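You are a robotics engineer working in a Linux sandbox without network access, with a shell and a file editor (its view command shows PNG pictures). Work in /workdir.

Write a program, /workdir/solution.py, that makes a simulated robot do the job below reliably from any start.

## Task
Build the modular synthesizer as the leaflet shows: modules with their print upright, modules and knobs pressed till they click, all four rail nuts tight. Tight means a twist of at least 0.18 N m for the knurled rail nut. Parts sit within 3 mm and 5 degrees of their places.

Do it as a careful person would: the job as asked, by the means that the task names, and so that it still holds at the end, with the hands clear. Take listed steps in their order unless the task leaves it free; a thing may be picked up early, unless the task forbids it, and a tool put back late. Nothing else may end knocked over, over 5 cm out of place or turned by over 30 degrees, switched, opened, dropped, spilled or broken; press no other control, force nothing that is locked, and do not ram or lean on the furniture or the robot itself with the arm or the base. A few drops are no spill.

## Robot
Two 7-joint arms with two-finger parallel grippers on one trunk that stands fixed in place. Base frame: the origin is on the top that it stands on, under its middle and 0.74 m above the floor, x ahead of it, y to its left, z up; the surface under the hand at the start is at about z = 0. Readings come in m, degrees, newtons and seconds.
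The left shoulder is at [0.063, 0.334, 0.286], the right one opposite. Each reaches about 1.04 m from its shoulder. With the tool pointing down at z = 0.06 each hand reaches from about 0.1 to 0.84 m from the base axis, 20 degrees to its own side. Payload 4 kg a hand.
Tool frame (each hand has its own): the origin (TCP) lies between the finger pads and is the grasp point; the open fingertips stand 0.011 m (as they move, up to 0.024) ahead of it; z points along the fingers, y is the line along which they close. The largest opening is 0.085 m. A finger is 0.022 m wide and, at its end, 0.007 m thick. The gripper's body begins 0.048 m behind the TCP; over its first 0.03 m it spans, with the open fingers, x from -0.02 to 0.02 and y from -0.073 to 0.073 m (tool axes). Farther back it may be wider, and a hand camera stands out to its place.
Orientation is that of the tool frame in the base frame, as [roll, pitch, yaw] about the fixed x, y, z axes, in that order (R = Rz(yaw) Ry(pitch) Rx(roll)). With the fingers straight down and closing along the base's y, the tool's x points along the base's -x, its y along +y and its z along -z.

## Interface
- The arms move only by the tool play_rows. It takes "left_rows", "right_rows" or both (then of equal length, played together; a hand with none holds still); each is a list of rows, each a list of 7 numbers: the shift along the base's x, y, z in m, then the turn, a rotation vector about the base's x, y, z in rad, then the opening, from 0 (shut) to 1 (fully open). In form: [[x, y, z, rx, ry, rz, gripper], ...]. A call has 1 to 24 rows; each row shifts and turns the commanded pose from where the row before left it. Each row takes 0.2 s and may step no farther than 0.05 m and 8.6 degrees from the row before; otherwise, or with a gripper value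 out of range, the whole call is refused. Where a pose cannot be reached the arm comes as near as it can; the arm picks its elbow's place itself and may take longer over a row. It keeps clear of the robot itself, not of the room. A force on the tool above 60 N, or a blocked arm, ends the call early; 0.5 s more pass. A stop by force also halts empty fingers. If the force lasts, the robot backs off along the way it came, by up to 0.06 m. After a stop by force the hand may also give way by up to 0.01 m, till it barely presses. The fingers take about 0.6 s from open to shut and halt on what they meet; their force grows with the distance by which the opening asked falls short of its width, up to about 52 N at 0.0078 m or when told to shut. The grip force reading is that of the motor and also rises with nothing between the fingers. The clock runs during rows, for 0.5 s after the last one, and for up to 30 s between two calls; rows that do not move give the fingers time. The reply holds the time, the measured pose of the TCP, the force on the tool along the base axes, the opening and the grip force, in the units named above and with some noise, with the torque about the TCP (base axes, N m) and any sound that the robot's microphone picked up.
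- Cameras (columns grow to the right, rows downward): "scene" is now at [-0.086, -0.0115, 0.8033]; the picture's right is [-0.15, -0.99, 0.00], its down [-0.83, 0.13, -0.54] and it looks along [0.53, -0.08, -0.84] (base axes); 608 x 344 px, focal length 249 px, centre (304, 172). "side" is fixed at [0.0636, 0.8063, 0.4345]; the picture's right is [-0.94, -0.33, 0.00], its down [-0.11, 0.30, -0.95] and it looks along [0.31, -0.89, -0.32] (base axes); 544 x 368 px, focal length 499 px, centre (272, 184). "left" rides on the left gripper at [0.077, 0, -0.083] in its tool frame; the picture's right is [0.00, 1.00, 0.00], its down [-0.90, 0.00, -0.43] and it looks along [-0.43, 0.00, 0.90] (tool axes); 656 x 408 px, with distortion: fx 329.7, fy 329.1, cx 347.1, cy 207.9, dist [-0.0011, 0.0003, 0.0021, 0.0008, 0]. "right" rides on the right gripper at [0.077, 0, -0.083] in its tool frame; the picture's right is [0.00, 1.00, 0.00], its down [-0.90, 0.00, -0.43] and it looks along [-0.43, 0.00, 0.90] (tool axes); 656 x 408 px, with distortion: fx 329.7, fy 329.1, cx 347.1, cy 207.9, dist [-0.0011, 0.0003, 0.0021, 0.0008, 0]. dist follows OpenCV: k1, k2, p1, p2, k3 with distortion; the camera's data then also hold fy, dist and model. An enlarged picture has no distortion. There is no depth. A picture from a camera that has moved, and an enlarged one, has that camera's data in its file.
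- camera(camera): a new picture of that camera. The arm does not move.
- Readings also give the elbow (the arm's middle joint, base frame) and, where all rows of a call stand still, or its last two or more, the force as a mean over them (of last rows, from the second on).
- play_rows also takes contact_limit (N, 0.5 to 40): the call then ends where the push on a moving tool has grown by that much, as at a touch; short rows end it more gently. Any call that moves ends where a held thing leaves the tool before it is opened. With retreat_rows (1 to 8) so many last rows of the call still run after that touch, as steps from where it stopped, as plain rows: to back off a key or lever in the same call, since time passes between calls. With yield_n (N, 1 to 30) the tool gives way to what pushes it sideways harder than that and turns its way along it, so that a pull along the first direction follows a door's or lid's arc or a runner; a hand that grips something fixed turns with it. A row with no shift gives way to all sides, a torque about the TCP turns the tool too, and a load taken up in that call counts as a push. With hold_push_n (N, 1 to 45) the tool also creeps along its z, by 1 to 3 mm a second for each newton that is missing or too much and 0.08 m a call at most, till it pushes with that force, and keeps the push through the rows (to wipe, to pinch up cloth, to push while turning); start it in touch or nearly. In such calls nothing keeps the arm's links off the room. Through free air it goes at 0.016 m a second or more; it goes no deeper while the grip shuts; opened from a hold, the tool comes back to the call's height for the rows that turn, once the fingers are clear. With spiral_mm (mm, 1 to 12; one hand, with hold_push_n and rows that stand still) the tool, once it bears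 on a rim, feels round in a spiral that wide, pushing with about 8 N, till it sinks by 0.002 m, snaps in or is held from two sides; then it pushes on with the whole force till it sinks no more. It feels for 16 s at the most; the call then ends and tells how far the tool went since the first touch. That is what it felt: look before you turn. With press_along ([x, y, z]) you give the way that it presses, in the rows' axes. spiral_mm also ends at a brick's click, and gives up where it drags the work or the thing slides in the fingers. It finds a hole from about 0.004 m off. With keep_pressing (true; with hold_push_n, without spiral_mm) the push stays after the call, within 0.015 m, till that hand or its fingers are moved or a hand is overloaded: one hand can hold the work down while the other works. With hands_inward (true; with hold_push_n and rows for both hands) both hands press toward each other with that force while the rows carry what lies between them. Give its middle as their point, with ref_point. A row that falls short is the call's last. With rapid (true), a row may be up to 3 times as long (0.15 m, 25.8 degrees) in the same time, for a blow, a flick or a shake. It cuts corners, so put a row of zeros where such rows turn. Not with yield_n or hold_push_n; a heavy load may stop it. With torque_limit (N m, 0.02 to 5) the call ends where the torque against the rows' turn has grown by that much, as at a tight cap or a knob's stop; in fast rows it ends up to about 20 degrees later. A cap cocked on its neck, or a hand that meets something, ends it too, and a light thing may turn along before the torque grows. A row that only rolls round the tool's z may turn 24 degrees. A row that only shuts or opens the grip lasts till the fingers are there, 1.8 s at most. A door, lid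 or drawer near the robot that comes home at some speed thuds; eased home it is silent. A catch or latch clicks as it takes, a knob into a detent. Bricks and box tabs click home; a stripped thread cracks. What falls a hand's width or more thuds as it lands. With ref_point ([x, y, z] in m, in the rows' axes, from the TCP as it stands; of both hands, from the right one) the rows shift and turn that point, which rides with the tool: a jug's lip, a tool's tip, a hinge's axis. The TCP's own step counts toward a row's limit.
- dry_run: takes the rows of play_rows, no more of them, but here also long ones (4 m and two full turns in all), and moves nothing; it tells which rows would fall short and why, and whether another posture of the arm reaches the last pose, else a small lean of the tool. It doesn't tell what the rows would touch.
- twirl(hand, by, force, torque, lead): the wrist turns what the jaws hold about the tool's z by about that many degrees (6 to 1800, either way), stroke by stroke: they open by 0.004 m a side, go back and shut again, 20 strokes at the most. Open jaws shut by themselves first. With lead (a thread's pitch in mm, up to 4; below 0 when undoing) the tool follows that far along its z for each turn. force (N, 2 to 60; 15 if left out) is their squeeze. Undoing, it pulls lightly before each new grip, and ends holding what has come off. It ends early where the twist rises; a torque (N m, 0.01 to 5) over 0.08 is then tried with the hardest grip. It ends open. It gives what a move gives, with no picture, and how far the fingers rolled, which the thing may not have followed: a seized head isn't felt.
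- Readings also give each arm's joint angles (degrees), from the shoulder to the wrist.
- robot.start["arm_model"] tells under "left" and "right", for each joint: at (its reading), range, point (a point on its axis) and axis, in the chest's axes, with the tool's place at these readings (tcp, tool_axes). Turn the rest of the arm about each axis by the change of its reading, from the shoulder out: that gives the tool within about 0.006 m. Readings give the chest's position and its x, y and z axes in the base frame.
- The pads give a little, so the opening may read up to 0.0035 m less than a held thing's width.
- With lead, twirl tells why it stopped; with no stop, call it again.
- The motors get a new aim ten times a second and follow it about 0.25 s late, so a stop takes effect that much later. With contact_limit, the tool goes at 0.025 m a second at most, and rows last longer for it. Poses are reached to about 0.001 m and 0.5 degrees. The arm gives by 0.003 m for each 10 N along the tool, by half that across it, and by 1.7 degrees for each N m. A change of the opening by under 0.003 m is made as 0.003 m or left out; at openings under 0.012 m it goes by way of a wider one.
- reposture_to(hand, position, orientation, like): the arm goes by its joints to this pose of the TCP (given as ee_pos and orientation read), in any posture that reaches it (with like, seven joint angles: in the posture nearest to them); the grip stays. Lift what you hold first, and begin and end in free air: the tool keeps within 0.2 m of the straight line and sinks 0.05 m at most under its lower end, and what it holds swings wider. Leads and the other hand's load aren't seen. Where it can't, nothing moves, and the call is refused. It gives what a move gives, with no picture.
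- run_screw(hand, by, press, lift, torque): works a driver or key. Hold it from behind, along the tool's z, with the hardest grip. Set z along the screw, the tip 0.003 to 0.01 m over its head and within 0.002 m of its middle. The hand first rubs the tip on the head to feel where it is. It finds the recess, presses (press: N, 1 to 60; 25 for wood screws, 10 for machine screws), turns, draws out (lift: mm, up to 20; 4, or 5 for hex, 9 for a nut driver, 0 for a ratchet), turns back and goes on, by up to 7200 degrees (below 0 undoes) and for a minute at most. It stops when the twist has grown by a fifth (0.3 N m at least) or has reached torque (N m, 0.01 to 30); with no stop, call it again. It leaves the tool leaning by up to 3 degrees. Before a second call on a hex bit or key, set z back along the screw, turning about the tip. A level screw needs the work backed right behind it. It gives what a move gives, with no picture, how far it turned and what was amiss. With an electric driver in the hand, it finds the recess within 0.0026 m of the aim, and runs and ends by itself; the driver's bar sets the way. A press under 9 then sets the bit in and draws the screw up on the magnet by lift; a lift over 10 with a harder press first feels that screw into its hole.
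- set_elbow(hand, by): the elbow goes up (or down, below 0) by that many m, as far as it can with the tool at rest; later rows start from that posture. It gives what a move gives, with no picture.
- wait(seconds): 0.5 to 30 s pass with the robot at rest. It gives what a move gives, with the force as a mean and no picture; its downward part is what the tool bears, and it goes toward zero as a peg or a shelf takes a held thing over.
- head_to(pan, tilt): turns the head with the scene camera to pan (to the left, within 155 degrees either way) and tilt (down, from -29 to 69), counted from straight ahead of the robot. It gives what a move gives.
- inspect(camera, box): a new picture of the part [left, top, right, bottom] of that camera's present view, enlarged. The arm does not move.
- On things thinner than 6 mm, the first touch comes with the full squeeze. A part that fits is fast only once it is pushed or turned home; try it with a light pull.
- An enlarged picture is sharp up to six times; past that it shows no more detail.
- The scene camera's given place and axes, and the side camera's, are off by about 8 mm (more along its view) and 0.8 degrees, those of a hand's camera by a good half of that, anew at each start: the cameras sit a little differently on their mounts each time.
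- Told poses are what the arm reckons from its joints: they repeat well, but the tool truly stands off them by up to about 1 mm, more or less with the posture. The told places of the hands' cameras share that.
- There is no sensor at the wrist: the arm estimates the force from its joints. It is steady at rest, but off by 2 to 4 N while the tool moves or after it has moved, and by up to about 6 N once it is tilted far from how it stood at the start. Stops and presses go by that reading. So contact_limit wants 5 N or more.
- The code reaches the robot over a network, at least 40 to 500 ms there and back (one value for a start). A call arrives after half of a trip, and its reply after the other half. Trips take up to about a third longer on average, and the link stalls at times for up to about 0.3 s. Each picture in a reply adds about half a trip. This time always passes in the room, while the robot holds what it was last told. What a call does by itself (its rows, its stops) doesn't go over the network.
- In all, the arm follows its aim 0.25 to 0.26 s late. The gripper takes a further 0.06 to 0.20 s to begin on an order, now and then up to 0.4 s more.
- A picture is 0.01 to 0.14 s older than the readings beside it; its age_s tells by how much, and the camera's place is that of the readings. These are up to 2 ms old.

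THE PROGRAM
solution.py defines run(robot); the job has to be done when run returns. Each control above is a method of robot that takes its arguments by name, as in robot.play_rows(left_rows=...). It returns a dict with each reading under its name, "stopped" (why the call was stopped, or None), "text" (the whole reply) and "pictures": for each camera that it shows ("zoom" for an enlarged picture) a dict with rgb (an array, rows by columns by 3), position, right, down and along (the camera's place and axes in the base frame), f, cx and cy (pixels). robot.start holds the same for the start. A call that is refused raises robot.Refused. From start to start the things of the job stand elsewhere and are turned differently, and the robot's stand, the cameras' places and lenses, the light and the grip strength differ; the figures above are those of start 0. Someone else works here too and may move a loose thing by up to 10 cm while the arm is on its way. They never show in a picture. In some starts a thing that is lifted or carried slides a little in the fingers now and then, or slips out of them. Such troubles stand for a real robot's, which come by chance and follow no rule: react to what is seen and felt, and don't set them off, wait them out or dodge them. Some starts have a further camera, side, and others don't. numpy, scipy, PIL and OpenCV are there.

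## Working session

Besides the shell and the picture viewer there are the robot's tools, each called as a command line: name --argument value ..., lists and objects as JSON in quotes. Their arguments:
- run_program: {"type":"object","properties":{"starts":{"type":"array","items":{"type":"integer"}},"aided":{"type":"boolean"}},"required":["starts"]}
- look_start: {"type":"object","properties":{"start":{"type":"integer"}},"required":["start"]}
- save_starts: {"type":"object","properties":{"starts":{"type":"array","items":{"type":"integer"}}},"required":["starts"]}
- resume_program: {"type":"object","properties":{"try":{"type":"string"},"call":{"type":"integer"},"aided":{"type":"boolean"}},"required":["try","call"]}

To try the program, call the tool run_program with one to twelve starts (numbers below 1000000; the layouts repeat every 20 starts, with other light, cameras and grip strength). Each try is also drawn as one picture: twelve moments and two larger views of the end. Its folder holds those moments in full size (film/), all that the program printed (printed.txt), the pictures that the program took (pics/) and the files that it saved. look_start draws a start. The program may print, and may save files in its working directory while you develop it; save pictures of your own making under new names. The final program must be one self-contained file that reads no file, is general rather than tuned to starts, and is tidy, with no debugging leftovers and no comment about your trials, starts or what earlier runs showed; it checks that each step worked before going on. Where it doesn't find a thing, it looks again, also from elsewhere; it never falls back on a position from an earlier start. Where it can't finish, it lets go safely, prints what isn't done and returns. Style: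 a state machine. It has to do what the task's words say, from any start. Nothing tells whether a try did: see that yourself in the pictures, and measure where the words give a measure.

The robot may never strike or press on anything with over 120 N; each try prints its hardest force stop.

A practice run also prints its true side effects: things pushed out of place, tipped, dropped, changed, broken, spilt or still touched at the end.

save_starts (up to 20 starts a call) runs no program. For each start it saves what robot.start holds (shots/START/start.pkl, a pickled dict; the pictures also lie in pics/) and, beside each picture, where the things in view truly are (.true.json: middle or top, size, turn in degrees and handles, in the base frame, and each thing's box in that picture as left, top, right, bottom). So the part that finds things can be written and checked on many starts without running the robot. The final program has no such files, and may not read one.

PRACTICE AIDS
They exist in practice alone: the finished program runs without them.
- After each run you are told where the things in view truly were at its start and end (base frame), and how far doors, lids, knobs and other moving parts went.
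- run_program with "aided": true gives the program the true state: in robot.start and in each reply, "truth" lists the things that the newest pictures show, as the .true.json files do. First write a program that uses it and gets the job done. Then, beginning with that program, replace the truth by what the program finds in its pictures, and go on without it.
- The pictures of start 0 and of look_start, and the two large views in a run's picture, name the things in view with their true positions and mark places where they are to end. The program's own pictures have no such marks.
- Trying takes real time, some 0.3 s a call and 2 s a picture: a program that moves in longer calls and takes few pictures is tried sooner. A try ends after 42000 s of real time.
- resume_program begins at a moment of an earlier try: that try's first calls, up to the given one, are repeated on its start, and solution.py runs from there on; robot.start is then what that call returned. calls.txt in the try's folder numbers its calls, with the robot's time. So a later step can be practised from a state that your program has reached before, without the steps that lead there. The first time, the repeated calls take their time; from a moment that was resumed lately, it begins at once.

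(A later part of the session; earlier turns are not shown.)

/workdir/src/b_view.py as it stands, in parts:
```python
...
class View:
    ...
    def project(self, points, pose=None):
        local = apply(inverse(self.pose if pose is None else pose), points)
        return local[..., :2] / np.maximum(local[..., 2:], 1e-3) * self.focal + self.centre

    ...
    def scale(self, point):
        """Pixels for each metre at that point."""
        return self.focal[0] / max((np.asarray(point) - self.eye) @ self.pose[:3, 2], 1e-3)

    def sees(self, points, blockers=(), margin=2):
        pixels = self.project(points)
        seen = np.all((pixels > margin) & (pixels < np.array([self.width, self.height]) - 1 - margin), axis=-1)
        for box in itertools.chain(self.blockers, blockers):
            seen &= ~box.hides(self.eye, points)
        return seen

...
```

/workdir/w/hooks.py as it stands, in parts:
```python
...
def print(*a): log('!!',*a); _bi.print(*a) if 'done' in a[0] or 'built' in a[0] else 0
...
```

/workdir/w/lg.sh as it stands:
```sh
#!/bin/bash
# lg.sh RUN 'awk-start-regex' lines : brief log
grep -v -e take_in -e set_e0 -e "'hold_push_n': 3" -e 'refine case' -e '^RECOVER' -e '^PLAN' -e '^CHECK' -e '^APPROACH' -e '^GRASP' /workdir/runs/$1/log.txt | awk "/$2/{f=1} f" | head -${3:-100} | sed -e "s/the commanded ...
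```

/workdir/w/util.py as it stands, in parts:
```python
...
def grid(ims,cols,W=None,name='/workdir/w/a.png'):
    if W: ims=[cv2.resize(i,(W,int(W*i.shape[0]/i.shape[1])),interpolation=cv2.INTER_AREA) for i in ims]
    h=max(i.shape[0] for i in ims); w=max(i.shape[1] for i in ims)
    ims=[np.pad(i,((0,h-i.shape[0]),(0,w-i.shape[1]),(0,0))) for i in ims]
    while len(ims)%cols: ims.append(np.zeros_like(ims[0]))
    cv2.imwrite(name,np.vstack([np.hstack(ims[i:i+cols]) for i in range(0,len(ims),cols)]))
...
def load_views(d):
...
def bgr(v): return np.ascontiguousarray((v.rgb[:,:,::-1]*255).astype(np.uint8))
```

View /workdir/w/a.png

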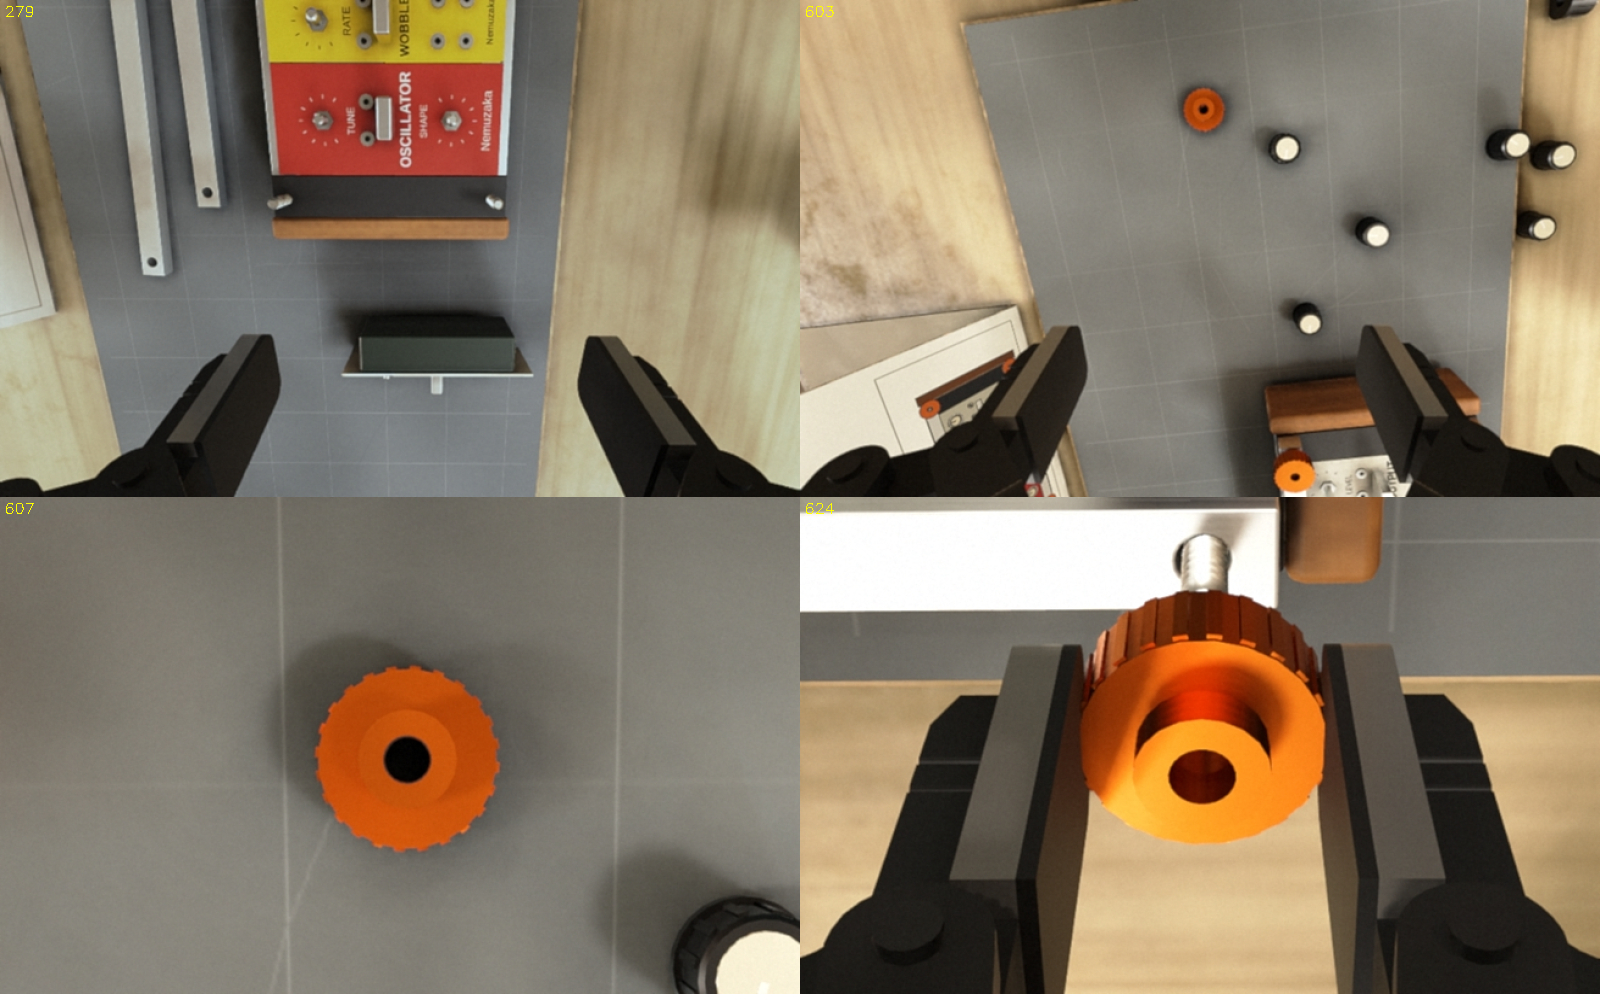

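```bash
cd /workdir && sed -n 278,320p src/c_parts.py; for d in runs/016_* runs/017_* runs/020_* runs/023_*; do awk -v d=$d '/^FIND/{part=$0; sub(/.*real [0-9]+\] /,"",part)} /^!!.*(left the tool|no longer held|not lifted)/{print d, part, "|", substr($0,1,50); want=2} /measure/{if(want>0){print "      ", substr($0,1,120); want--}}' $d/log.txt; done
```

```text
        depths = (self.pinch_depth, 0.005, 0.0035) + ((0.0015, -0.0007) if tight and stands else ())
        holds = []
        for closing, lean in itertools.product(closings, range(-180, 180, 12 if stands else 6)):
            ahead = pose[:3, :3] @ turn(closing, lean) @ -Z
            if angle_between(ahead, -Z) < (38 if stands else 62):
                holds += [Hold(point, closing, self.width, 0.009, depth, lean, across, 120 * abs(across) + 1.5 * rank,
                               straight=abs(across) < 0.004 and rank < 2)
                          for rank, depth in enumerate(depths) for across in offsets]
        for closing in circle(0, 0, 0, 1, ANY, 24).points @ pose[:3, :3] if tight and not stands else ():
            extent = (self.shape() - self.middle) @ closing
            point = self.middle + closing * (extent.min() + extent.max()) / 2
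            holds += [Hold(point, closing, np.ptp(extent), 0.008, 0.005, lean, across, 5 + 120 * abs(across), down=-pose[2, :3])
                      for lean in range(-36, 61, 12) for across in (0, -0.004, 0.004)]
        return holds

    def outline(self, view, pose, origin, zoom, size):
        """A small picture of the part's shape, with its middle at the origin."""
        image = np.zeros((size, size), np.float32)
        for radius, bottom, top, value in self.shades(view, pose):
            points = np.vstack([circle(0, 0, z, radius, ANY, 20).points for z in (bottom, top)])
            pixels = (view.project(apply(pose, points)) - origin) * zoom + (size - 1) / 2
            cv2.fillConvexPoly(image, cv2.convexHull(np.int32(pixels * 16)), value, cv2.LINE_8, 4)
        return cv2.GaussianBlur(image, (0, 0), 0.7)

    def shades(self, view, pose):
        return [(*drum, 1.0) for drum in self.drums]

    def edge_scores(self, view, pose, origin, zoom, maps, size):
        """How well the part's edges lie on those of a picture, for each shift of it."""
        edges = self.edges(apply(inverse(pose), view.eye)).moved(pose)
        pixels = view.project(edges.points)
        along = view.project(edges.points + 1e-4 * edges.along) - pixels
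        bins = np.rint(np.arctan2(along[:, 0], -along[:, 1]) / np.pi * len(maps)).astype(int) % len(maps)
        corners = np.clip(np.rint((pixels - origin) * zoom).astype(int) + size // 2, 0, size - 1)
        span = maps.shape[1] - size + 1
        return np.mean([maps[k, y:y + span, x:x + span] for k, (x, y) in zip(bins, corners)], axis=0)

    def guesses(self, views, middle, height, rises, axes, count):
        """The poses near a place whose shape and edges are most like what the pictures show."""
        cell, size, margin = 0.001, 41, 24
        ticks = np.arange(-16, 17) * cell
        sight = (middle - views[0].eye) / (middle - views[0].eye)[2]
        middle = middle + sight * (height - middle[2])
runs/016_start0 clamp rail [473.5 -250.2 24.8] | !! stage: the right hand was stopped: stopped in r
       !! stage: the right hand was stopped: stopped in row 9 (right hand): the held thing left the tool; the commanded pose is
           measure v[773] clamp rail [534.3 -112.4 12.1] yaw 121.90 tilt 5.79 share 0.74 
runs/016_start28 clamp rail [429.1 32.2 25.0] | !! align: the right hand was stopped: stopped in r
       !! align: the right hand was stopped: stopped in row 1 (right hand): the held thing left the tool; the commanded pose is
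           measure v[606] clamp rail [416.6 -15.4 11.5] yaw 89.75 tilt 3.82 share 0.80 
runs/016_start33 clamp rail [478.7 -228.5 29.4] | !! align: the right hand was stopped: stopped in r
       !! align: the right hand was stopped: stopped in row 8 (right hand): the held thing left the tool; the commanded pose is
           measure v[1386] clamp rail [468.9 -224.7 -32.3] yaw 103.16 tilt 10.01 share 0.47 
runs/017_start41 filter module [424.1 339.4 39.0] | !! align: the left hand was stopped: stopped in ro
       !! align: the left hand was stopped: stopped in row 8 (left hand): the held thing left the tool; the commanded pose is n
           measure v[276] filter module [417.0 277.3 11.0] yaw 58.59 tilt 0.00 share 1.00 
runs/017_start51 rail nut [549.2 -626.7 9.0] | !! stage: the right hand was stopped: stopped in r
       !! stage: the right hand was stopped: stopped in row 15 (right hand): the held thing left the tool; the commanded pose i
           measure v[437] rail nut [576.2 -551.0 11.0] yaw 0.00 tilt 0.00 share 0.71 
runs/017_start51 knob [274.1 -375.2 16.5] | !! stage: the right hand was stopped: stopped in r
       !! stage: the right hand was stopped: stopped in row 6 (right hand): the held thing left the tool; the commanded pose is
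           measure v[657] knob [385.8 -436.0 11.0] yaw -0.00 tilt 0.00 share 0.95 
runs/017_start51 knob [318.7 -550.7 19.1] | !! align: the right hand was stopped: stopped in r
       !! align: the right hand was stopped: stopped in row 6 (right hand): the held thing left the tool; the commanded pose is
           measure v[998] knob [337.0 -465.6 11.0] yaw -0.00 tilt 0.00 share 0.97 
runs/020_start56 rail nut [416.6 -14.9 66.5] | !! recover: the rail nut was not lifted: stopped i
       !! recover: the rail nut was not lifted: stopped in row 6 (left hand): the held thing left the tool; the commanded pose 
           measure v[626] rail nut [282.9 9.6 69.0] yaw -122.24 tilt 4.59 share 0.89 (3.0s)
runs/020_start56 rail nut [304.1 79.1 75.5] | !! recover: the rail nut was not lifted: stopped i
       !! recover: the rail nut was not lifted: stopped in row 5 (left hand): the held thing left the tool; the commanded pose 
           measure v[700] rail nut [285.2 2.6 68.2] yaw 172.70 tilt 4.68 share 0.89 
runs/020_start56 rail nut [277.6 5.1 66.5] | !! recover: the rail nut was not lifted: stopped i
       !! recover: the rail nut was not lifted: stopped in row 4 (left hand): the held thing left the tool; the commanded pose 
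           measure v[731] rail nut [283.5 3.1 69.6] yaw -37.45 tilt 4.51 share 0.83 
runs/020_start56 rail nut [278.6 8.1 66.5] | !! recover: the rail nut was not lifted: stopped i
       !! recover: the rail nut was not lifted: stopped in row 6 (left hand): the held thing left the tool; the commanded pose 
           measure v[763] rail nut [306.8 80.3 23.7] yaw -90.06 tilt 87.86 share 0.19 
runs/020_start67 filter module [519.5 545.1 39.0] | !! grasp: the filter module was not lifted: stoppe
       !! grasp: the filter module was not lifted: stopped in row 5 (left hand): the held thing left the tool; the commanded po
           measure v[200] filter module [525.3 549.2 11.0] yaw 54.74 tilt 0.00 share 1.00 
runs/023_start60 wobbler module [341.8 272.1 39.0] | !! align: the left hand was stopped: stopped in ro
       !! align: the left hand was stopped: stopped in row 6 (left hand): the held thing left the tool; the commanded pose is n
           measure v[154] wobbler module [346.0 237.7 11.0] yaw 10.25 tilt 0.00 share 1.00 
runs/023_start60 wobbler module [347.8 235.7 39.0] | !! grasp: the wobbler module was not lifted: stopp
       !! grasp: the wobbler module was not lifted: stopped in row 5 (left hand): the held thing left the tool; the commanded p
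           measure v[177] wobbler module [346.0 237.6 11.0] yaw 12.27 tilt 0.00 share 1.00 
runs/023_start60 knob [219.8 -532.4 16.5] | !! stage: the right hand was stopped: stopped in r
       !! stage: the right hand was stopped: stopped in row 9 (right hand): the held thing left the tool; the commanded pose is
           measure v[917] knob [331.3 -591.2 11.0] yaw -0.00 tilt 0.00 share 0.88 (3.1s)
runs/023_start61 knob [187.8 -449.1 5.5] | !! stage: the right hand was stopped: stopped in r
       !! stage: the right hand was stopped: stopped in row 6 (right hand): the held thing left the tool; the commanded pose is
           measure v[876] knob [221.5 -392.2 8.8] yaw 101.95 tilt 92.94 share 0.83 (3.3s)
runs/023_start62 rail nut [510.6 -564.7 20.0] | !! align: the right hand was stopped: stopped in r
       !! align: the right hand was stopped: stopped in row 9 (right hand): the held thing left the tool; the commanded pose is
           measure v[607] rail nut [440.5 -526.1 11.0] yaw 0.00 tilt 0.00 share 0.69 
runs/023_start74 filter module [530.1 257.4 39.0] | !! align: the left hand was stopped: stopped in ro
       !! align: the left hand was stopped: stopped in row 7 (left hand): the held thing left the tool; the commanded pose is n
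           measure v[314] filter module [488.4 158.9 11.0] yaw -144.47 tilt 0.00 share 1.00 
runs/023_start76 output module [321.0 84.3 39.0] | !! align: the right hand was stopped: stopped in r
       !! align: the right hand was stopped: stopped in row 5 (right hand): the held thing left the tool; the commanded pose is
           measure v[286] output module [171.4 211.0 -4.0] yaw 12.00 tilt 0.00 share 0.00 
runs/023_start78 clamp rail [475.3 -248.6 22.0] | !! align: the right hand was stopped: stopped in r
       !! align: the right hand was stopped: stopped in row 5 (right hand): the held thing left the tool; the commanded pose is
           measure v[312] clamp rail [525.1 -250.1 11.0] yaw 90.65 tilt 0.00 share 1.00 
```

```bash
cd /workdir && cat src/e_bench.py; cat w/util.py
```

```text
# ---------------------------------------------------------------- what stands on the table

MAT_HALF, MAT_GREY = (0.18, 0.45), (0.1768, 0.4465)
MAT_SURROUNDS, TABLE_HALF = 0.17, 0.71
CLOTH_HEIGHT, RACK_HEIGHT, NEXT_TABLE_HEIGHT = 0.11, 1.2, 0.22
LEAFLET_HALF, LEAFLET_HEIGHT, LEAFLET_LEAN, LEAFLET_GAP = 0.21, 0.3, 26, 0.02


class Relief:
    """A map of the height of things, to keep the tool clear of them."""

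    CELL, CORNER, SHAPE = 0.002, np.array([-0.3, -1.2]), (650, 1200)

    def __init__(self, blocks, ground):
        height = np.zeros(self.SHAPE, np.float32)
        for corners in sorted((block.surface(1.0) for block in blocks), key=lambda points: points[:, 2].max()):
            cells = np.rint((corners[:, :2] - self.CORNER) / self.CELL).astype(np.int32)
            cv2.fillConvexPoly(height, cv2.convexHull(cells[:, ::-1]), float(corners[:, 2].max()))
        self.maps = {0: np.maximum(height, ground)}

    @classmethod
    def cells(cls):
        return cls.CORNER + np.stack(np.indices(cls.SHAPE), axis=-1) * cls.CELL

    def height(self, points, margin=0):
        """The greatest height within so many cells of each point."""
        if margin not in self.maps:
            disc = cv2.getStructuringElement(cv2.MORPH_ELLIPSE, (2 * margin + 1,) * 2)
            self.maps[margin] = cv2.dilate(self.maps[0], disc)
        index = np.clip(np.rint((points[..., :2] - self.CORNER) / self.CELL).astype(int), 0, np.array(self.SHAPE) - 1)
        return self.maps[margin][index[..., 0], index[..., 1]]

    def gap(self, points, margin=0, floor=0.0):
        return float(np.min(points[..., 2] - np.maximum(self.height(points, margin), floor)))

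    def hides(self, eye, points, margin=0):
        line_of_sight = points[..., None, :] + (eye - points)[..., None, :] * np.linspace(0, 0.9, 90)[:, None]
        return np.any(self.height(line_of_sight, margin) > line_of_sight[..., 2] + 0.002, axis=-1)


class Thing:
    """A loose part; the score tells how sure its sighting is.

    It keeps the camera places that showed it poorly, and the (hand, pose) with which it was tried.
    """

    def __init__(self, part, pose, score):
        self.part, self.pose, self.score = part, pose, score
        self.symmetry = part.symmetry
        self.failures = self.stagings = 0
        self.fitted_at = None
        self.poor_eyes, self.tried = [], []

    @property
    def middle(self):
        return apply(self.pose, self.part.middle)

    def blocks(self):
        return [block.moved(self.pose) for block in self.part.blocks]

    def outline(self):
        return apply(self.pose, self.part.shape(0.05))

    def covers(self, point):
        return min(block.distance(point) for block in self.blocks()) < 0.004

    def hides(self, eye, point):
        return any(block.hides(eye, point[None])[0] for block in self.blocks())


def mat_edges(eye):
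    return rectangle(-MAT_GREY[0], MAT_GREY[0], -MAT_GREY[1], MAT_GREY[1], 0, -WOOD, 0.008)


def leaflet_edges(eye):
    end, up = LEAFLET_HALF * Y, 0.2 * turn(Y, LEAFLET_LEAN) @ Z
    return line(end, end + up, Y, ANY, 0.005) + line(-end, up - end, -Y, ANY, 0.005) + line(-end, end, -X, ANY, 0.02)


def cloth_mask(view):
    """Above zero where a picture shows the blue-green cloth, below zero where it shows something else."""
    red, green, blue = np.moveaxis(cv2.GaussianBlur(view.rgb, (0, 0), 1), 2, 0)
    cloth = (np.minimum(green, blue) - red > 0.12 * green + 0.01) & (np.abs(green - blue) < 0.3 * np.maximum(green, blue))
    cloth = cv2.morphologyEx(np.uint8(cloth), cv2.MORPH_OPEN, np.ones((5, 5), np.uint8))
    return np.float32(cv2.morphologyEx(cloth, cv2.MORPH_CLOSE, np.ones((21, 21), np.uint8))) - 0.5


class Bench:
    """What is known of the table: the mat, the case, the loose parts and what else is in the way."""

    def __init__(self, shoulders):
        self.case = Case()
        self.mat = np.eye(4)
        self.loose = []
        self.mistaken = []
        self.columns = [Drum(0.055, 0, 0.35, flat(x, y)) for x, y in [(0, 0)] + [s[:2] for s in shoulders]]
        self.ground = self.cloth = np.zeros(Relief.SHAPE, np.float32)

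    def place_mat(self, pose, views=()):
        """Sets the mat, the leaflet behind it, the next table on its left, the cloth and the clothes rack on its right."""
        self.mat = pose
        cells = Relief.cells()
        local = apply(inverse(pose), np.dstack([cells, 0 * cells[..., 0]]))
        middle, half = self.leaflet_span(views)
        behind = local[..., 0] - MAT_HALF[0] - LEAFLET_GAP + 0.004
        leaflet = np.clip(behind / np.tan(np.radians(LEAFLET_LEAN - 3)), 0, LEAFLET_HEIGHT)
        leaflet *= (np.abs(local[..., 1] - middle) < half) & (behind < 0.25)
        mat = MAT_TOP * np.all(np.abs(local[..., :2]) < MAT_HALF, axis=-1)
        beside = RACK_HEIGHT * (local[..., 1] < -TABLE_HALF) + NEXT_TABLE_HEIGHT * (local[..., 1] > TABLE_HALF)
        self.ground = np.float32(np.maximum.reduce([leaflet, mat, beside]))
        cloth = self.carve(cells[::2, ::2], views) * (np.abs(local[::2, ::2, 1]) > MAT_HALF[1])
        self.cloth = np.float32(cloth.repeat(2, axis=0).repeat(2, axis=1))

    def leaflet_span(self, views):
        """The leaflet's middle along the mat and half its width, with more room where it does not show well."""
        guesses = [self.mat @ flat(MAT_HALF[0] + LEAFLET_GAP, y, -MAT_TOP) for y in np.arange(-0.12, 0.121, 0.015)]
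        fit = max((fit_pose(views, leaflet_edges, guess, (0.003, 0.01, 0, 0, 1, 1), (), (0.01, 0.005, 0.003))
                   for guess in guesses), key=lambda fit: fit.share)
        if fit.share < 0.55:
            return 0.0, LEAFLET_HALF + 0.08
        return apply(inverse(self.mat), fit.pose[:3, 3])[1], LEAFLET_HALF + 0.005

    @staticmethod
    def carve(cells, views):
        """The height up to which every picture of a place shows cloth there."""
        height = np.zeros(cells.shape[:2])
        masks = [cloth_mask(view) for view in views]
        for z in np.arange(0.01, CLOTH_HEIGHT + 0.001, 0.01) if views else ():
            points = np.dstack([cells, np.full(cells.shape[:2], z)])
            votes = np.array([view.sample(view.project(points), mask) for view, mask in zip(views, masks)])
            maybe = votes.max(axis=0) > 0
            votes = votes[:, maybe] * np.array([view.sees(points[maybe]) for view in views])
            maybe[maybe] = (votes.max(axis=0) > 0) & (votes.min(axis=0) >= 0)
            height[ndimage.binary_opening(maybe, iterations=3)] = z
        return height

    def fit_mat(self, views):
        blockers = self.case.blocks()
        pose = search_pose(views, mat_edges, self.mat, 0.13, 0, blockers)
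        pose = search_pose(views, mat_edges, pose, 0.012, 2, blockers)
        fit = fit_pose(views, mat_edges, pose, (0.005, 0.005, 0, 0, 0, 1), blockers, (0.005, 0.003))
        if fit.share < 0.25:
            raise Trouble("the mat's edges were not seen")
        self.place_mat(fit.pose, views)

    def relief(self, without=None, least_reach=0.0, lean=False):
        """A lean relief leaves out doubtful sightings and the cloth's soft outside."""
        blocks = self.columns + self.case.blocks()
        for thing in self.loose:
            if thing is not without and thing.part.reach > least_reach and thing.score > (0.7 if lean else 0.3):
                blocks += thing.blocks()
        cloth = cv2.erode(self.cloth, np.ones((13, 13), np.uint8)) * 0.8 if lean else self.cloth
        return Relief(blocks, np.maximum(self.ground, cloth))

    def beyond_mat(self, point):
        return float(np.max(np.abs(apply(inverse(self.mat), point)[:2]) - MAT_HALF))

    def over_case(self, point, margin=0.0):
        x, y, _ = np.abs(apply(inverse(self.case.pose), point))
        return x < self.case.half_length + margin and y < self.case.half_width + margin

    def floors(self, point):
        """The heights on which a part near that point may rest."""
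        beyond = self.beyond_mat(point)
        floors = [z for z, there in ((0.0, beyond > -0.02), (MAT_TOP, beyond < 0.02)) if there]
        if self.over_case(point, 0.01):
            floors = floors * (not self.over_case(point, -0.015)) + [MAT_TOP + DECK]
        return floors

    def things(self, part):
        return [thing for thing in self.loose if thing.part is part]

    def blockers(self, without=None):
        return self.case.blocks() + [b for thing in self.loose if thing is not without for b in thing.blocks()]

    def take_out(self, thing):
        """Notes that a thing is in the hand; doubtful ones on the case are forgotten where they would be too many."""
        self.loose.remove(thing)
        others = sorted(self.things(thing.part), key=lambda other: -other.score)
        for other in others[len(self.case.open_places(thing.part)) - 1:]:
            if self.over_case(other.middle):
                self.loose.remove(other)

    def doubt(self, thing, eye):
        """Notes that a close look did not show the thing; the second time it counts as something else."""
        thing.poor_eyes.append(eye)
        thing.score = min(thing.score, 1.0) * 0.7
        if len(thing.poor_eyes) >= 2 + (thing.stagings > 0):
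            self.loose.remove(thing)
            self.mistaken.append(thing)

    def take_in(self, view, on_case=False):
        """Brings the loose parts up to date with a picture; on_case also looks for them on top of the case."""
        centre = view.on_plane(np.array([view.width, view.height]) / 2, MAT_TOP)[:2]
        radius = min(1.1 * (view.eye[2] - MAT_TOP), 0.42)
        parts = list(dict.fromkeys(place.part for place in self.case.open_places()))
        for part in parts:
            screen = self.relief(least_reach=part.reach * 1.001 if part.reach < 0.05 else 1.0)
            found = []
            for score, pose in part.sightings(view, centre, radius):
                middle = apply(pose, part.middle)
                floor = self.floors(middle)[0] if len(self.floors(middle)) == 1 else MAT_TOP
                if floor < MAT_TOP:
                    pose = shifted(pose, (middle - view.eye) * (floor - MAT_TOP) / (middle - view.eye)[2])
                if self.beyond_mat(middle) < MAT_SURROUNDS and not screen.hides(view.eye, apply(pose, part.middle), 1):
                    found.append(Thing(part, pose, score * (0.8 if self.beyond_mat(middle) > 0.07 else 1)))
            if on_case:
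                found += self.strays(view, part)
            self.merge(part, found, view, screen, 1 + on_case)

    def strays(self, view, part):
        """Parts that lie on top of the case, out of their places."""
        fitted = [Thing(place.part, self.case.pose @ place.pose, 0) for place in self.case.places
                  if place.filled and (place.part is part or place.part.lying_height)]
        floor = MAT_TOP + min(DECK, self.case.open_places(part)[0].pose[2, 3] + 0.012)
        found = [Thing(part, pose, 0.8 * score) for score, pose in part.sightings(view, self.case.pose[:2, 3], 0.18, floor)]
        return [thing for thing in found if self.over_case(thing.middle)
                and not any(other.covers(thing.middle) or other.hides(view.eye, thing.middle) for other in fitted)]

    def merge(self, part, found, view, screen, spare):
        """Matches sightings with known things, and keeps as many as may be there and some to spare."""
        unseen, seen = self.things(part), []
        for new in sorted(found, key=lambda thing: -thing.score):
            if any(other.covers(new.middle) for other in seen + self.mistaken if other.part is part):
                continue
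            if part is KNOB and any(nut.covers(new.middle) for nut in self.things(NUT)):
                continue
            old = next((thing for thing in unseen if thing.covers(new.middle)), None)
            if old is None:
                self.loose.append(new)
            else:
                unseen.remove(old)
                has_moved = np.linalg.norm((new.middle - old.middle)[:2]) > 0.02 and view.sees(new.outline()).all()
                if has_moved or (old.score <= 1.5 and new.score > 0.9 * old.score):
                    old.pose = new.pose
                old.score = new.score if has_moved else max(old.score, new.score)
            seen.append(old or new)
        for thing in unseen:
            if view.sees(thing.middle + circle(0, 0, 0, 0.03, ANY, 8).points).all() and not screen.hides(view.eye, thing.middle, 4):
                thing.score = min(thing.score, 1.0) * 0.6
        room = len(self.case.open_places(part)) + spare
        for thing in sorted(self.things(part), key=lambda thing: -thing.score)[room:]:
            self.loose.remove(thing)
import pickle,sys,glob
for f in sorted(glob.glob('/workdir/src/[a-z]_*.py')): exec(compile(open(f).read(),f,'exec'))
exec(open('/workdir/w/snap.py').read())
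np.set_printoptions(precision=4,suppress=True,linewidth=200)
NOM=frame(np.array([[0,-.90283,-.43],[1,0,0],[0,-.43,.90283]]),(0.0769,0,-0.083))
def told(p): return frame(Rotation.from_matrix(np.array([p['right'],p['down'],p['along']]).T).as_matrix(),p['position'])
def draw(view,edges,img=None,k=2,col=(0,255,0)):
    if img is None: img=cv2.resize((view.rgb[:,:,::-1]*255).astype(np.uint8),None,fx=k,fy=k,interpolation=cv2.INTER_CUBIC)
    P=edges.points if hasattr(edges,'points') else edges
    for u in view.project(P): cv2.circle(img,(int((u[0]+.5)*k*16-8),int((u[1]+.5)*k*16-8)),16,col,-1,cv2.LINE_AA,4)
    return img
def grid(ims,cols,W=None,name='/workdir/w/a.png'):
    if W: ims=[cv2.resize(i,(W,int(W*i.shape[0]/i.shape[1])),interpolation=cv2.INTER_AREA) for i in ims]
    h=max(i.shape[0] for i in ims); w=max(i.shape[1] for i in ims)
    ims=[np.pad(i,((0,h-i.shape[0]),(0,w-i.shape[1]),(0,0))) for i in ims]
    while len(ims)%cols: ims.append(np.zeros_like(ims[0]))
    cv2.imwrite(name,np.vstack([np.hstack(ims[i:i+cols]) for i in range(0,len(ims),cols)]))
def fit_dims(views,model,d0,free,pose=np.eye(4),reaches=(.002,.001,.0006),blockers=()):
    """model(d,eye)->Edges with constant count per view"""
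    x=np.zeros(len(free))
    def D(x):
        d=dict(d0)
        for k,v in zip(free,x): d[k]=d0[k]+v*(1e-3 if not k.startswith('a') else 1)
        return d
    for reach in reaches:
        T=[]
        for v in views:
            eye=apply(inverse(pose),v.eye); e=model(D(x),eye); keep=v.sees(apply(pose,e.points),blockers,margin=5)
            if keep.sum()>3: t=Trace(v,e[keep],pose,reach); T.append((v,eye,keep,t)+t.peaks())
        def res(x): return np.concatenate([robust((t.offset_of(v.project(apply(pose,model(D(x),eye).points[keep])))-off)[found],max(.7,.3*reach*t.scale)) for v,eye,keep,t,off,found in T]+[x*.02])
        R=least_squares(res,x,max_nfev=30); x=R.x
    d=D(x); print({k:round(float(d[k])*(1000 if not k.startswith('a') else 1),2) for k in free},'med',round(np.median(abs(R.fun)),3),len(R.fun))
    return d
def ln(a,b,o,t,n=12): return line(a,b,o,t,np.linalg.norm(np.subtract(a,b))/(n+.5))
def rc(x0,x1,y0,y1,z,t): return ln((x0,y0,z),(x1,y0,z),-Y,t)+ln((x0,y1,z),(x1,y1,z),Y,t)+ln((x0,y0,z),(x0,y1,z),-X,t)+ln((x1,y0,z),(x1,y1,z),X,t)
def rectify(view,pose,z,x0,x1,y0,y1,res=.0002):
    xs,ys=np.meshgrid(np.arange(x0,x1,res),np.arange(y1,y0,-res))
    im=(view.colours(apply(pose,np.stack([xs,ys,0*xs+z],-1)))[:,:,::-1]*255).astype(np.uint8).copy()
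    for t in np.arange(np.ceil(x0*100),x1*100): c=int((t/100-x0)/res); cv2.line(im,(c,0),(c,8),(0,255,255)); cv2.putText(im,'%d'%(t*10),(c+2,18),0,.35,(0,255,255))
    for t in np.arange(np.ceil(y0*100),y1*100): c=int((y1-t/100)/res); cv2.line(im,(0,c),(8,c),(0,255,255)); cv2.putText(im,'%d'%(t*10),(10,c+4),0,.35,(0,255,255))
    return im
def rundir(n):
    return sorted(glob.glob('/workdir/runs/%03d_*'%n))[-1]
def load_views(d):
    out={}; f=open(d+'/views.pkl','rb')
    while True:
        try: m=pickle.load(f)
        except EOFError: break
        im=cv2.imread(d+'/v%04d.png'%m['n'])
        if im is None: continue
        v=View(dict(rgb=im[:,:,::-1],f=m['focal'][0],cx=m['centre'][0]+.5,cy=m['centre'][1]+.5),m['pose'],[b.moved(m['tool']) for b in finger_blocks(m['width'],.0015)])
        v.tool=m['tool']; v.tag=m['tag']; v.n=m['n']; v.meta=m; out[m['n']]=v
    return out
def truth(s):
    import json
    th={}
    for f in glob.glob(f'/workdir/shots/{s%20}/pics/*.true.json'):
        for t in json.load(open(f))['things']: th[(t['name'],tuple(t['centre']))]=t
    return list(th.values())
import re
def closeups(pattern='runs/012_*'):
    out=[]
    for d in sorted(glob.glob(pattern)):
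        V=load_views(d); s=int(d.split('start')[1]); T=truth(s)
        for l in open(d+'/log.txt'):
            if l.startswith('closeup'):
                n=int(l.split()[1]); P=eval(l[l.index('['):])
                t=min(T,key=lambda t:np.linalg.norm(np.subtract(t['centre'],P)))
                out.append((s,V[n],t))
    return out
def bgr(v): return np.ascontiguousarray((v.rgb[:,:,::-1]*255).astype(np.uint8))
```

```bash
cd /workdir && cat src/a_geom.py src/b_view.py
```

```text
"""Builds the modular synthesizer: five modules, two clamp rails, four rail nuts, eight knobs.

Lengths are in metres and angles in degrees. Poses are 4 x 4 matrices in the robot's base frame.
"""
import collections
import copy
import enum
import functools
import itertools
import math
import re

import cv2
import numpy as np
from scipy import ndimage
from scipy.optimize import least_squares
from scipy.spatial.transform import Rotation

# ---------------------------------------------------------------- geometry

X, Y, Z = np.eye(3)


def unit(v):
    v = np.asarray(v, float)
    return v / np.maximum(np.linalg.norm(v, axis=-1, keepdims=True), 1e-12)


def wrap(angle, period=360.0):
    return (angle + period / 2) % period - period / 2


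def heading(v):
    return float(np.degrees(np.arctan2(v[1], v[0])))


def angle_between(a, b):
    return float(np.degrees(np.arccos(np.clip(unit(a) @ unit(b), -1, 1))))


def turn(axis, angle):
    return Rotation.from_rotvec(unit(axis) * np.radians(angle)).as_matrix()


def frame(rotation=None, position=(0, 0, 0)):
    pose = np.eye(4)
    if rotation is not None:
        pose[:3, :3] = rotation
    pose[:3, 3] = position
    return pose


def flat(x, y, z=0.0, yaw=0.0):
    return frame(turn(Z, yaw), (x, y, z))


def nudge(six):
    """The small motion given by three shifts and a rotation vector (rad)."""
    return frame(Rotation.from_rotvec(six[3:]).as_matrix(), six[:3])


def shifted(pose, shift):
    return frame(pose[:3, :3], pose[:3, 3] + shift)


def inverse(pose):
    return frame(pose[:3, :3].T, -pose[:3, :3].T @ pose[:3, 3])


def apply(pose, points):
    return np.asarray(points, float) @ pose[:3, :3].T + pose[:3, 3]


def yaw_of(pose):
    return heading(pose[:3, 0])


def tilt_of(pose):
    return angle_between(pose[:3, 2], Z)


def upright(pose):
    """The pose, tipped by the shortest way till its z points up."""
    return frame(turn(np.cross(pose[:3, 2], Z), tilt_of(pose)) @ pose[:3, :3], pose[:3, 3])


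class Box:
    """A block between two corners, given in the frame `pose`."""

    def __init__(self, low, high, pose=None):
        self.low, self.high = np.minimum(low, high), np.maximum(low, high)
        self.pose = np.eye(4) if pose is None else pose

    def moved(self, pose):
        other = copy.copy(self)
        other.pose = pose @ self.pose
        return other

    def distance(self, points):
        """Distance of each point from the block, below zero inside."""
        local = apply(inverse(self.pose), points)
        out = np.maximum(self.low - local, local - self.high)
        return np.linalg.norm(np.maximum(out, 0), axis=-1) + np.minimum(out.max(axis=-1), 0)

    def hides(self, eye, points):
        """Tells for each point whether the block lies between it and the eye."""
        back = inverse(self.pose)
        start = apply(back, eye)
        way = apply(back, points) - start
        way = np.where(np.abs(way) < 1e-9, 1e-9, way)
        a, b = (self.low - start) / way, (self.high - start) / way
        enter, leave = np.minimum(a, b).max(axis=-1), np.maximum(a, b).min(axis=-1)
        return (enter < leave) & (leave > 0) & (enter < 1 - 0.0012 / np.linalg.norm(way, axis=-1))

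    def surface(self, spacing):
        """Points spread over the faces of the block."""
        ticks = [np.linspace(a, b, int(np.ceil((b - a) / spacing)) + 1) for a, b in zip(self.low, self.high)]
        grid = np.stack(np.meshgrid(*ticks), axis=-1).reshape(-1, 3)
        outer = np.any(np.isclose(grid, self.low) | np.isclose(grid, self.high), axis=1)
        return apply(self.pose, grid[outer])


class Drum(Box):
    """A round block about the z axis of the frame `pose`."""

    def __init__(self, radius, bottom, top, pose=None):
        super().__init__((-radius, -radius, bottom), (radius, radius, top), pose)

    def distance(self, points):
        local = apply(inverse(self.pose), points)
        out = np.stack([np.hypot(local[..., 0], local[..., 1]) - self.high[0],
                        np.maximum(self.low[2] - local[..., 2], local[..., 2] - self.high[2])], axis=-1)
        return np.linalg.norm(np.maximum(out, 0), axis=-1) + np.minimum(out.max(axis=-1), 0)

    def surface(self, spacing):
        angles = np.linspace(0, 2 * np.pi, 16, endpoint=False)
        heights = np.linspace(self.low[2], self.high[2], 3)
        return apply(self.pose, [(self.high[0] * np.cos(a), self.high[0] * np.sin(a), z) for a in angles for z in heights])


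def centred_box(half_x, half_y, bottom, top, x=0.0, y=0.0):
    return Box((x - half_x, y - half_y, bottom), (x + half_x, y + half_y, top))


# ---------------------------------------------------------------- pictures


class View:
    """One picture with the place of its camera and the blocks that hide things from it."""

    def __init__(self, picture, pose, blockers=()):
        self.rgb = picture["rgb"].astype(np.float32) / 255
        self.height, self.width = self.rgb.shape[:2]
        self.focal = np.array([picture["f"], picture.get("fy", picture["f"])], float)
        self.centre = np.array([picture["cx"], picture["cy"]], float) - 0.5
        self.pose = pose
        self.blockers = list(blockers)

    @property
    def eye(self):
        return self.pose[:3, 3]

    def project(self, points, pose=None):
        local = apply(inverse(self.pose if pose is None else pose), points)
        return local[..., :2] / np.maximum(local[..., 2:], 1e-3) * self.focal + self.centre

    def ray(self, pixels):
        slope = (np.asarray(pixels, float) - self.centre) / self.focal
        return unit(np.concatenate([slope, np.ones_like(slope[..., :1])], axis=-1) @ self.pose[:3, :3].T)

    def on_plane(self, pixels, z):
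        ray = self.ray(pixels)
        return self.eye + ray * (z - self.eye[2]) / np.minimum(ray[..., 2:], -1e-3)

    def scale(self, point):
        """Pixels for each metre at that point."""
        return self.focal[0] / max((np.asarray(point) - self.eye) @ self.pose[:3, 2], 1e-3)

    def sees(self, points, blockers=(), margin=2):
        pixels = self.project(points)
        seen = np.all((pixels > margin) & (pixels < np.array([self.width, self.height]) - 1 - margin), axis=-1)
        for box in itertools.chain(self.blockers, blockers):
            seen &= ~box.hides(self.eye, points)
        return seen

    def sample(self, pixels, image=None):
        image = self.rgb if image is None else image
        pixels = np.asarray(pixels, np.float32)
        rows = pixels.reshape(-1, pixels.shape[-2], 2)
        values = cv2.remap(image, rows, None, cv2.INTER_LINEAR, borderMode=cv2.BORDER_REPLICATE)
        return values.reshape(pixels.shape[:-1] + image.shape[2:])

    def colours(self, points):
        return self.sample(self.project(points))


def sharp_edges(view, pixels, reach, bins):
    """For each of some directions across an edge, how clear an edge lies within reach of these pixels."""
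    light = np.log(cv2.GaussianBlur(view.rgb, (0, 0), 1.2) + 0.1)
    right, down = (cv2.Sobel(light, -1, dx, 1 - dx, scale=1 / 8) for dx in (1, 0))
    maps = []
    for angle in np.arange(bins) * np.pi / bins:
        cos, sin = np.float32(np.cos(angle)), np.float32(np.sin(angle))
        strength = np.maximum(np.abs(cos * right + sin * down) - 2 * np.abs(cos * down - sin * right), 0).max(axis=2)
        maps.append(view.sample(pixels, cv2.dilate(strength / (strength + 0.025), np.ones((int(2 * reach) | 1,) * 2))))
    return np.array(maps)


BRIGHT = np.array([1.0, 1.0, 1.0]) / 3
DARK = -BRIGHT
ANY = np.zeros(3)


class Edges:
    """Points on the edges of a part, each with its direction, its way out and the tint that lies inside."""

    def __init__(self, points=(), along=(), outward=(), tint=()):
        self.points, self.along, self.outward, self.tint = (
            np.asarray(a, float).reshape(-1, 3) for a in (points, along, outward, tint))

    def __len__(self):
        return len(self.points)

    def __add__(self, other):
        return Edges(*(np.vstack([getattr(self, k), getattr(other, k)])
                       for k in ("points", "along", "outward", "tint")))

    def __getitem__(self, keep):
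        return Edges(self.points[keep], self.along[keep], self.outward[keep], self.tint[keep])

    def moved(self, pose):
        rotation = pose[:3, :3].T
        return Edges(apply(pose, self.points), self.along @ rotation, self.outward @ rotation, self.tint)


def line(a, b, outward, tint, spacing=0.003):
    a, b = np.array(a, float), np.array(b, float)
    count = max(6, int(np.linalg.norm(b - a) / spacing))
    points = a + np.linspace(0.08, 0.92, count)[:, None] * (b - a)
    return Edges(points, [unit(b - a)] * count, [outward] * count, [tint] * count)


def circle(x, y, z, radius, tint, count=16):
    angles = np.arange(count) * 2 * np.pi / count
    outward = np.stack([np.cos(angles), np.sin(angles), 0 * angles], axis=1)
    return Edges(np.array([x, y, z]) + radius * outward, np.cross(Z, outward), outward, [tint] * count)


def rectangle(x0, x1, y0, y1, z, tint, spacing=0.003):
    return (line((x0, y0, z), (x1, y0, z), -Y, tint, spacing) + line((x0, y1, z), (x1, y1, z), Y, tint, spacing)
            + line((x0, y0, z), (x0, y1, z), -X, tint, spacing) + line((x1, y0, z), (x1, y1, z), X, tint, spacing))


class Trace:
    """How much a picture looks like each of some edges, along short lines across them."""

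    STEP = 0.5

    def __init__(self, view, edges, pose, reach):
        self.view, self.edges = view, edges
        placed = edges.moved(pose)
        self.base = view.project(placed.points)
        along = unit(view.project(placed.points + 1e-4 * placed.along) - self.base)
        normal = along[:, ::-1] * [1, -1]
        side = np.sum(normal * (view.project(placed.points + 1e-4 * placed.outward) - self.base), axis=1)
        self.normal = normal * np.where(side < 0, -1, 1)[:, None]
        self.scale = view.scale(placed.points.mean(axis=0))
        count = int(max(reach * self.scale, 2.5) / self.STEP) + 3
        self.offsets = np.arange(-count, count + 1) * self.STEP
        across = self.base[:, None] + self.offsets[None, :, None] * self.normal[:, None]
        colours = np.mean([view.sample(across + k * along[:, None]) for k in (-1.5, -0.5, 0.5, 1.5)], axis=0)
        fall = -ndimage.gaussian_filter1d(colours, 1.6, axis=1, order=1, mode="nearest") / self.STEP
        plain = ~edges.tint.any(axis=1)
        strength = np.einsum("nkc,nc->nk", fall, edges.tint)
        strength[plain] = np.linalg.norm(fall[plain], axis=2) / np.sqrt(3)
        light = ndimage.uniform_filter1d(colours.mean(axis=2), 35, axis=1, mode="nearest")
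        self.strength = np.maximum(strength, 0) / (light + 0.2)

    def offset_of(self, pixels):
        return np.sum((pixels - self.base) * self.normal, axis=-1)

    def support(self, offsets, step):
        """The summed likeness where the edges would lie at these offsets (one row for each guess)."""
        wide = ndimage.maximum_filter1d(self.strength, max(5, int(step * self.scale / self.STEP) | 1), axis=1)
        likeness = np.pad(wide / (wide + 0.08), ((0, 0), (1, 1)))
        index = np.clip(np.rint((offsets - self.offsets[0]) / self.STEP).astype(int) + 1, 0, len(self.offsets) + 1)
        return likeness[np.arange(len(self.edges)), index].sum(axis=-1)

    def peaks(self):
        """The offset of the best edge on each line, and whether there is one."""
        inner = self.strength[:, 1:-1]
        is_peak = (inner >= self.strength[:, :-2]) & (inner > self.strength[:, 2:])
        nearness = 1 - 0.5 * (self.offsets[1:-1] / self.offsets[-1]) ** 2
        index = np.argmax(inner * is_peak * nearness, axis=1)
        rows = np.arange(len(index))
        before, top, after = (self.strength[rows, index + k] for k in range(3))
        found = is_peak[rows, index] & (top > 0.02)
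        part = 0.5 * (before - after) / np.minimum(before - 2 * top + after, -1e-9)
        return self.offsets[index + 1] + self.STEP * np.clip(part, -1, 1), found


def traces_for(views, model, pose, reach, blockers=()):
    """Traces of the edges that each view shows of a model: a function from the eye's place to edges."""
    traces = []
    for view in views:
        edges = model(apply(inverse(pose), view.eye))
        edges = edges[view.sees(apply(pose, edges.points), blockers, margin=5)]
        if len(edges) >= 6:
            traces.append(Trace(view, edges, pose, reach))
    return traces


def search_pose(views, model, pose, reach, swing, blockers=(), rise=0.0):
    """The shift (up to reach, and rise in height) and turn (up to swing) that lays a model best on the pictures."""
    sight = pose[:3, 3] - views[0].eye
    radius = np.linalg.norm(model(apply(inverse(pose), views[0].eye)).points[:, :2], axis=1).max()
    step = max(reach / 14, 1.5 / views[0].scale(pose[:3, 3]))
    shifts = np.arange(-int(reach / step), int(reach / step) + 1) * step
    angles = np.linspace(-swing, swing, 2 * int(np.ceil(np.radians(swing) * radius / step / 1.5)) + 1)
    guesses = np.stack(np.meshgrid(shifts, shifts, angles), axis=-1).reshape(-1, 3)

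    def moved(start, guess):
        return frame(turn(Z, guess[2]) @ start[:3, :3], start[:3, 3] + [guess[0], guess[1], 0])

    best = (-1.0, pose)
    for height in np.linspace(-rise, rise, 2 * int(np.ceil(rise / 0.004)) + 1):
        start = shifted(pose, sight * height / sight[2])
        support, count = np.zeros(len(guesses)), 0
        for trace in traces_for(views, model, start, 1.3 * reach + np.radians(swing) * radius, blockers):
            slopes = [trace.offset_of(trace.view.project(apply(moved(start, small), trace.edges.points))) / small.sum()
                      for small in np.diag([1e-4, 1e-4, 0.05])]
            support += trace.support(guesses @ np.array(slopes), step)
            count += len(trace.edges)
        support = support / max(count, 1) - 0.02 * np.hypot(*guesses.T[:2]) / reach - 0.01 * np.abs(guesses[:, 2]) / (swing + 1e-6)
        if count and support.max() > best[0]:
            best = (support.max(), moved(start, guesses[np.argmax(support)]))
    return best[1]


class Fit:
    """A fitted pose, the share of the expected edges that were found there, and how far it may be off."""

    def __init__(self, pose, share=0.0, doubt=np.inf):
        self.pose, self.share, self.doubt = pose, share, doubt


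def robust(misses, width):
    return misses / (1 + (misses / width) ** 2) ** 0.45


def fit_pose(views, model, pose, slack, blockers=(), reaches=(0.002, 0.001, 0.0006)):
    """Moves a model till its edges lie on those of the pictures.

    slack: how far the pose may give along and about its own axes (three lengths, three angles).
    """
    slack = np.maximum(np.concatenate([slack[:3], np.radians(slack[3:])]), 1e-7)
    change = np.zeros(6)
    for reach in reaches:
        traces = traces_for(views, model, pose @ nudge(change * slack), reach, blockers)
        if not traces:
            return Fit(pose)
        peaks = [trace.peaks() for trace in traces]

        def misses(change):
            placed = pose @ nudge(change * slack)
            return np.concatenate([(t.offset_of(t.view.project(apply(placed, t.edges.points))) - offsets)[found]
                                   for t, (offsets, found) in zip(traces, peaks)])

        width = max(0.7, 0.3 * reach * traces[0].scale)
        result = least_squares(lambda c: np.concatenate([robust(misses(c), width), c]), change, max_nfev=25)
        change = result.x
    close = np.abs(misses(change)) < max(1.2, 0.0003 * traces[0].scale)
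    spread = np.sqrt(np.diag(np.linalg.inv(result.jac.T @ result.jac))) * slack
    return Fit(pose @ nudge(change * slack), close.sum() / sum(len(t.edges) for t in traces), spread[:2].max())


def fit_about(views, model, pose, pivot, slack, blockers=(), reaches=(0.003, 0.002, 0.001, 0.0006)):
    """As fit_pose, with the slack along and about the axes of another frame."""
    local = inverse(pivot) @ pose
    fit = fit_pose(views, lambda eye: model(apply(inverse(local), eye)).moved(local), pivot, slack, blockers, reaches)
    return Fit(fit.pose @ local, fit.share, fit.doubt)


def paint(patches, cell):
    """A picture of coloured rectangles with the frame's origin in its middle; rows run along y."""
    half = np.ceil(np.abs(np.array([p[:4] for p in patches])).max(axis=0)[[1, 3]] / cell - 0.5).astype(int)
    fine = 4
    x, y = np.meshgrid(*[((np.arange((2 * h + 1) * fine) + 0.5) / fine - h - 0.5) * cell for h in half])
    image = np.zeros(x.shape + np.shape(patches[0][4]), np.float32) + np.float32(patches[0][4])
    for x0, x1, y0, y1, colour in patches:
        image[(x >= x0) & (x <= x1) & (y >= y0) & (y <= y1)] = colour
    return cv2.resize(image, tuple(2 * half + 1), interpolation=cv2.INTER_AREA)


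def match_patches(view, image, patches, z, centre, radius, cell, yaws, count=3):
    """The best places in an image of the view for a pattern that lies level at height z: (score, x, y, yaw)."""
    pattern = paint(patches, cell)
    half = np.array(pattern.shape[1::-1]) // 2
    blur = 0.4 * cell * view.scale((*centre, z))
    image = cv2.GaussianBlur(image, (0, 0), max(blur, 0.3))
    steps = int(radius / cell)
    x, y = np.meshgrid(*[np.arange(-steps - h, steps + h + 1) * cell for h in half])
    grid = np.stack([x, y, 0 * x], axis=-1)
    inner = grid[half[1]:-half[1], half[0]:-half[0]]
    found = []
    for yaw in yaws:
        pose = flat(*centre, z, yaw)
        scores = cv2.matchTemplate(view.sample(view.project(apply(pose, grid)), image), pattern, cv2.TM_CCOEFF_NORMED)
        peaks = (scores == ndimage.maximum_filter(scores, 7)) & (scores > 0.25)
        places = apply(pose, inner[peaks])
        keep = view.sees(places)
        found += [(float(s), p[0], p[1], yaw) for s, p in zip(scores[peaks][keep], places[keep])]
    best = []
    for guess in sorted(found, reverse=True):
        if all(np.hypot(guess[1] - b[1], guess[2] - b[2]) > 0.03 for b in best):
            best.append(guess)
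        if len(best) == count:
            break
    return best
```

```bash
cd /workdir && cat > w/t_a.py <<'E'
exec(open('w/util.py').read())
V=load_views('runs/023_start76')
P=np.array([.321,.108,.033])
ims=[]
for n,v in V.items():
    if n>=279 and v.sees(P[None],margin=40)[0]:
        u=v.project(P); s=v.scale(P); 
        M=np.array([[1,0,0],[0,1,0]],float)*(420/(0.17*s)); M[:,2]=[210-u[0]*M[0,0],150-u[1]*M[0,0]]
        im=cv2.warpAffine(bgr(v),M,(420,300),flags=cv2.INTER_CUBIC); cv2.putText(im,'%d %s %.0f'%(n,v.tag,s),(2,14),0,.5,(0,255,255)); ims.append(im)
print(len(ims)); grid(ims[:16],4)
E
python w/t_a.py; w/lg.sh 023_start76 'ALIGN .26' 14 200; cat w/snap.py
```

```text
22

import pickle as _pk, io as _io, zlib as _zl
_G=globals()
class _P(_pk.Pickler):
    def persistent_id(self,o):
        if isinstance(o,Part): return ('part',o.name)
        if isinstance(o,State): return ('state',o.name)
        if isinstance(o,type) and _G.get(o.__name__) is o and o.__name__ in ('Job','Rig','Hand','Bench','Case','Planner','Thing','Place','Hold','Box','Drum','Edges','Relief','View','Fit','Plan','Chain'): return ('class',o.__name__)
        if o is self.robot: return ('robot',0)
        if isinstance(o,np.ndarray) and o.dtype==np.uint8 and o.ndim==3: return ('zeros',o.shape)
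class _U(_pk.Unpickler):
    def persistent_load(self,k):
        if k[0]=='part': return {p.name:p for p in MODULES+[RAIL,NUT,KNOB]}[k[1]]
        if k[0]=='state': return State[k[1]]
        if k[0]=='class': return _G[k[1]]
        if k[0]=='zeros': return np.zeros(k[1],np.uint8)
        return self.robot
def dump_job(job,state,n,path='jobs.pkl'):
    b=_io.BytesIO(); p=_P(b,4); p.robot=job.rig.robot; p.dump((job,state))
    with open(path,'ab') as f: _pk.dump((n,state.name,_zl.compress(b.getvalue(),1)),f)
def list_jobs(d):
    out=[]; f=open(d+'/jobs.pkl','rb')
    while True:
        try: out.append(_pk.load(f))
        except Exception: return out
def load_job(d,n,state=None,robot=None):
    J=[j for j in list_jobs(d) if j[0]<=n and state in (None,j[1])]; j=[x for x in J if x[0]==J[-1][0]][0]
    u=_U(_io.BytesIO(_zl.decompress(j[2]))); u.robot=robot
    job,st=u.load()
    for h in job.rig.hands:
        if not hasattr(h,'chain'):
            s=_pk.load(open('/workdir/shots/%d/start.pkl'%(int(d.split('start')[-1])%20),'rb')); h.chain=Chain(s['arm_model'][h.name],frame(np.array(s["chest axes"],float).T,s["chest position"]))
    if job.hold is not None and not hasattr(job.hold,'rough'): job.hold.rough=False
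    return job,st,j[0]
```

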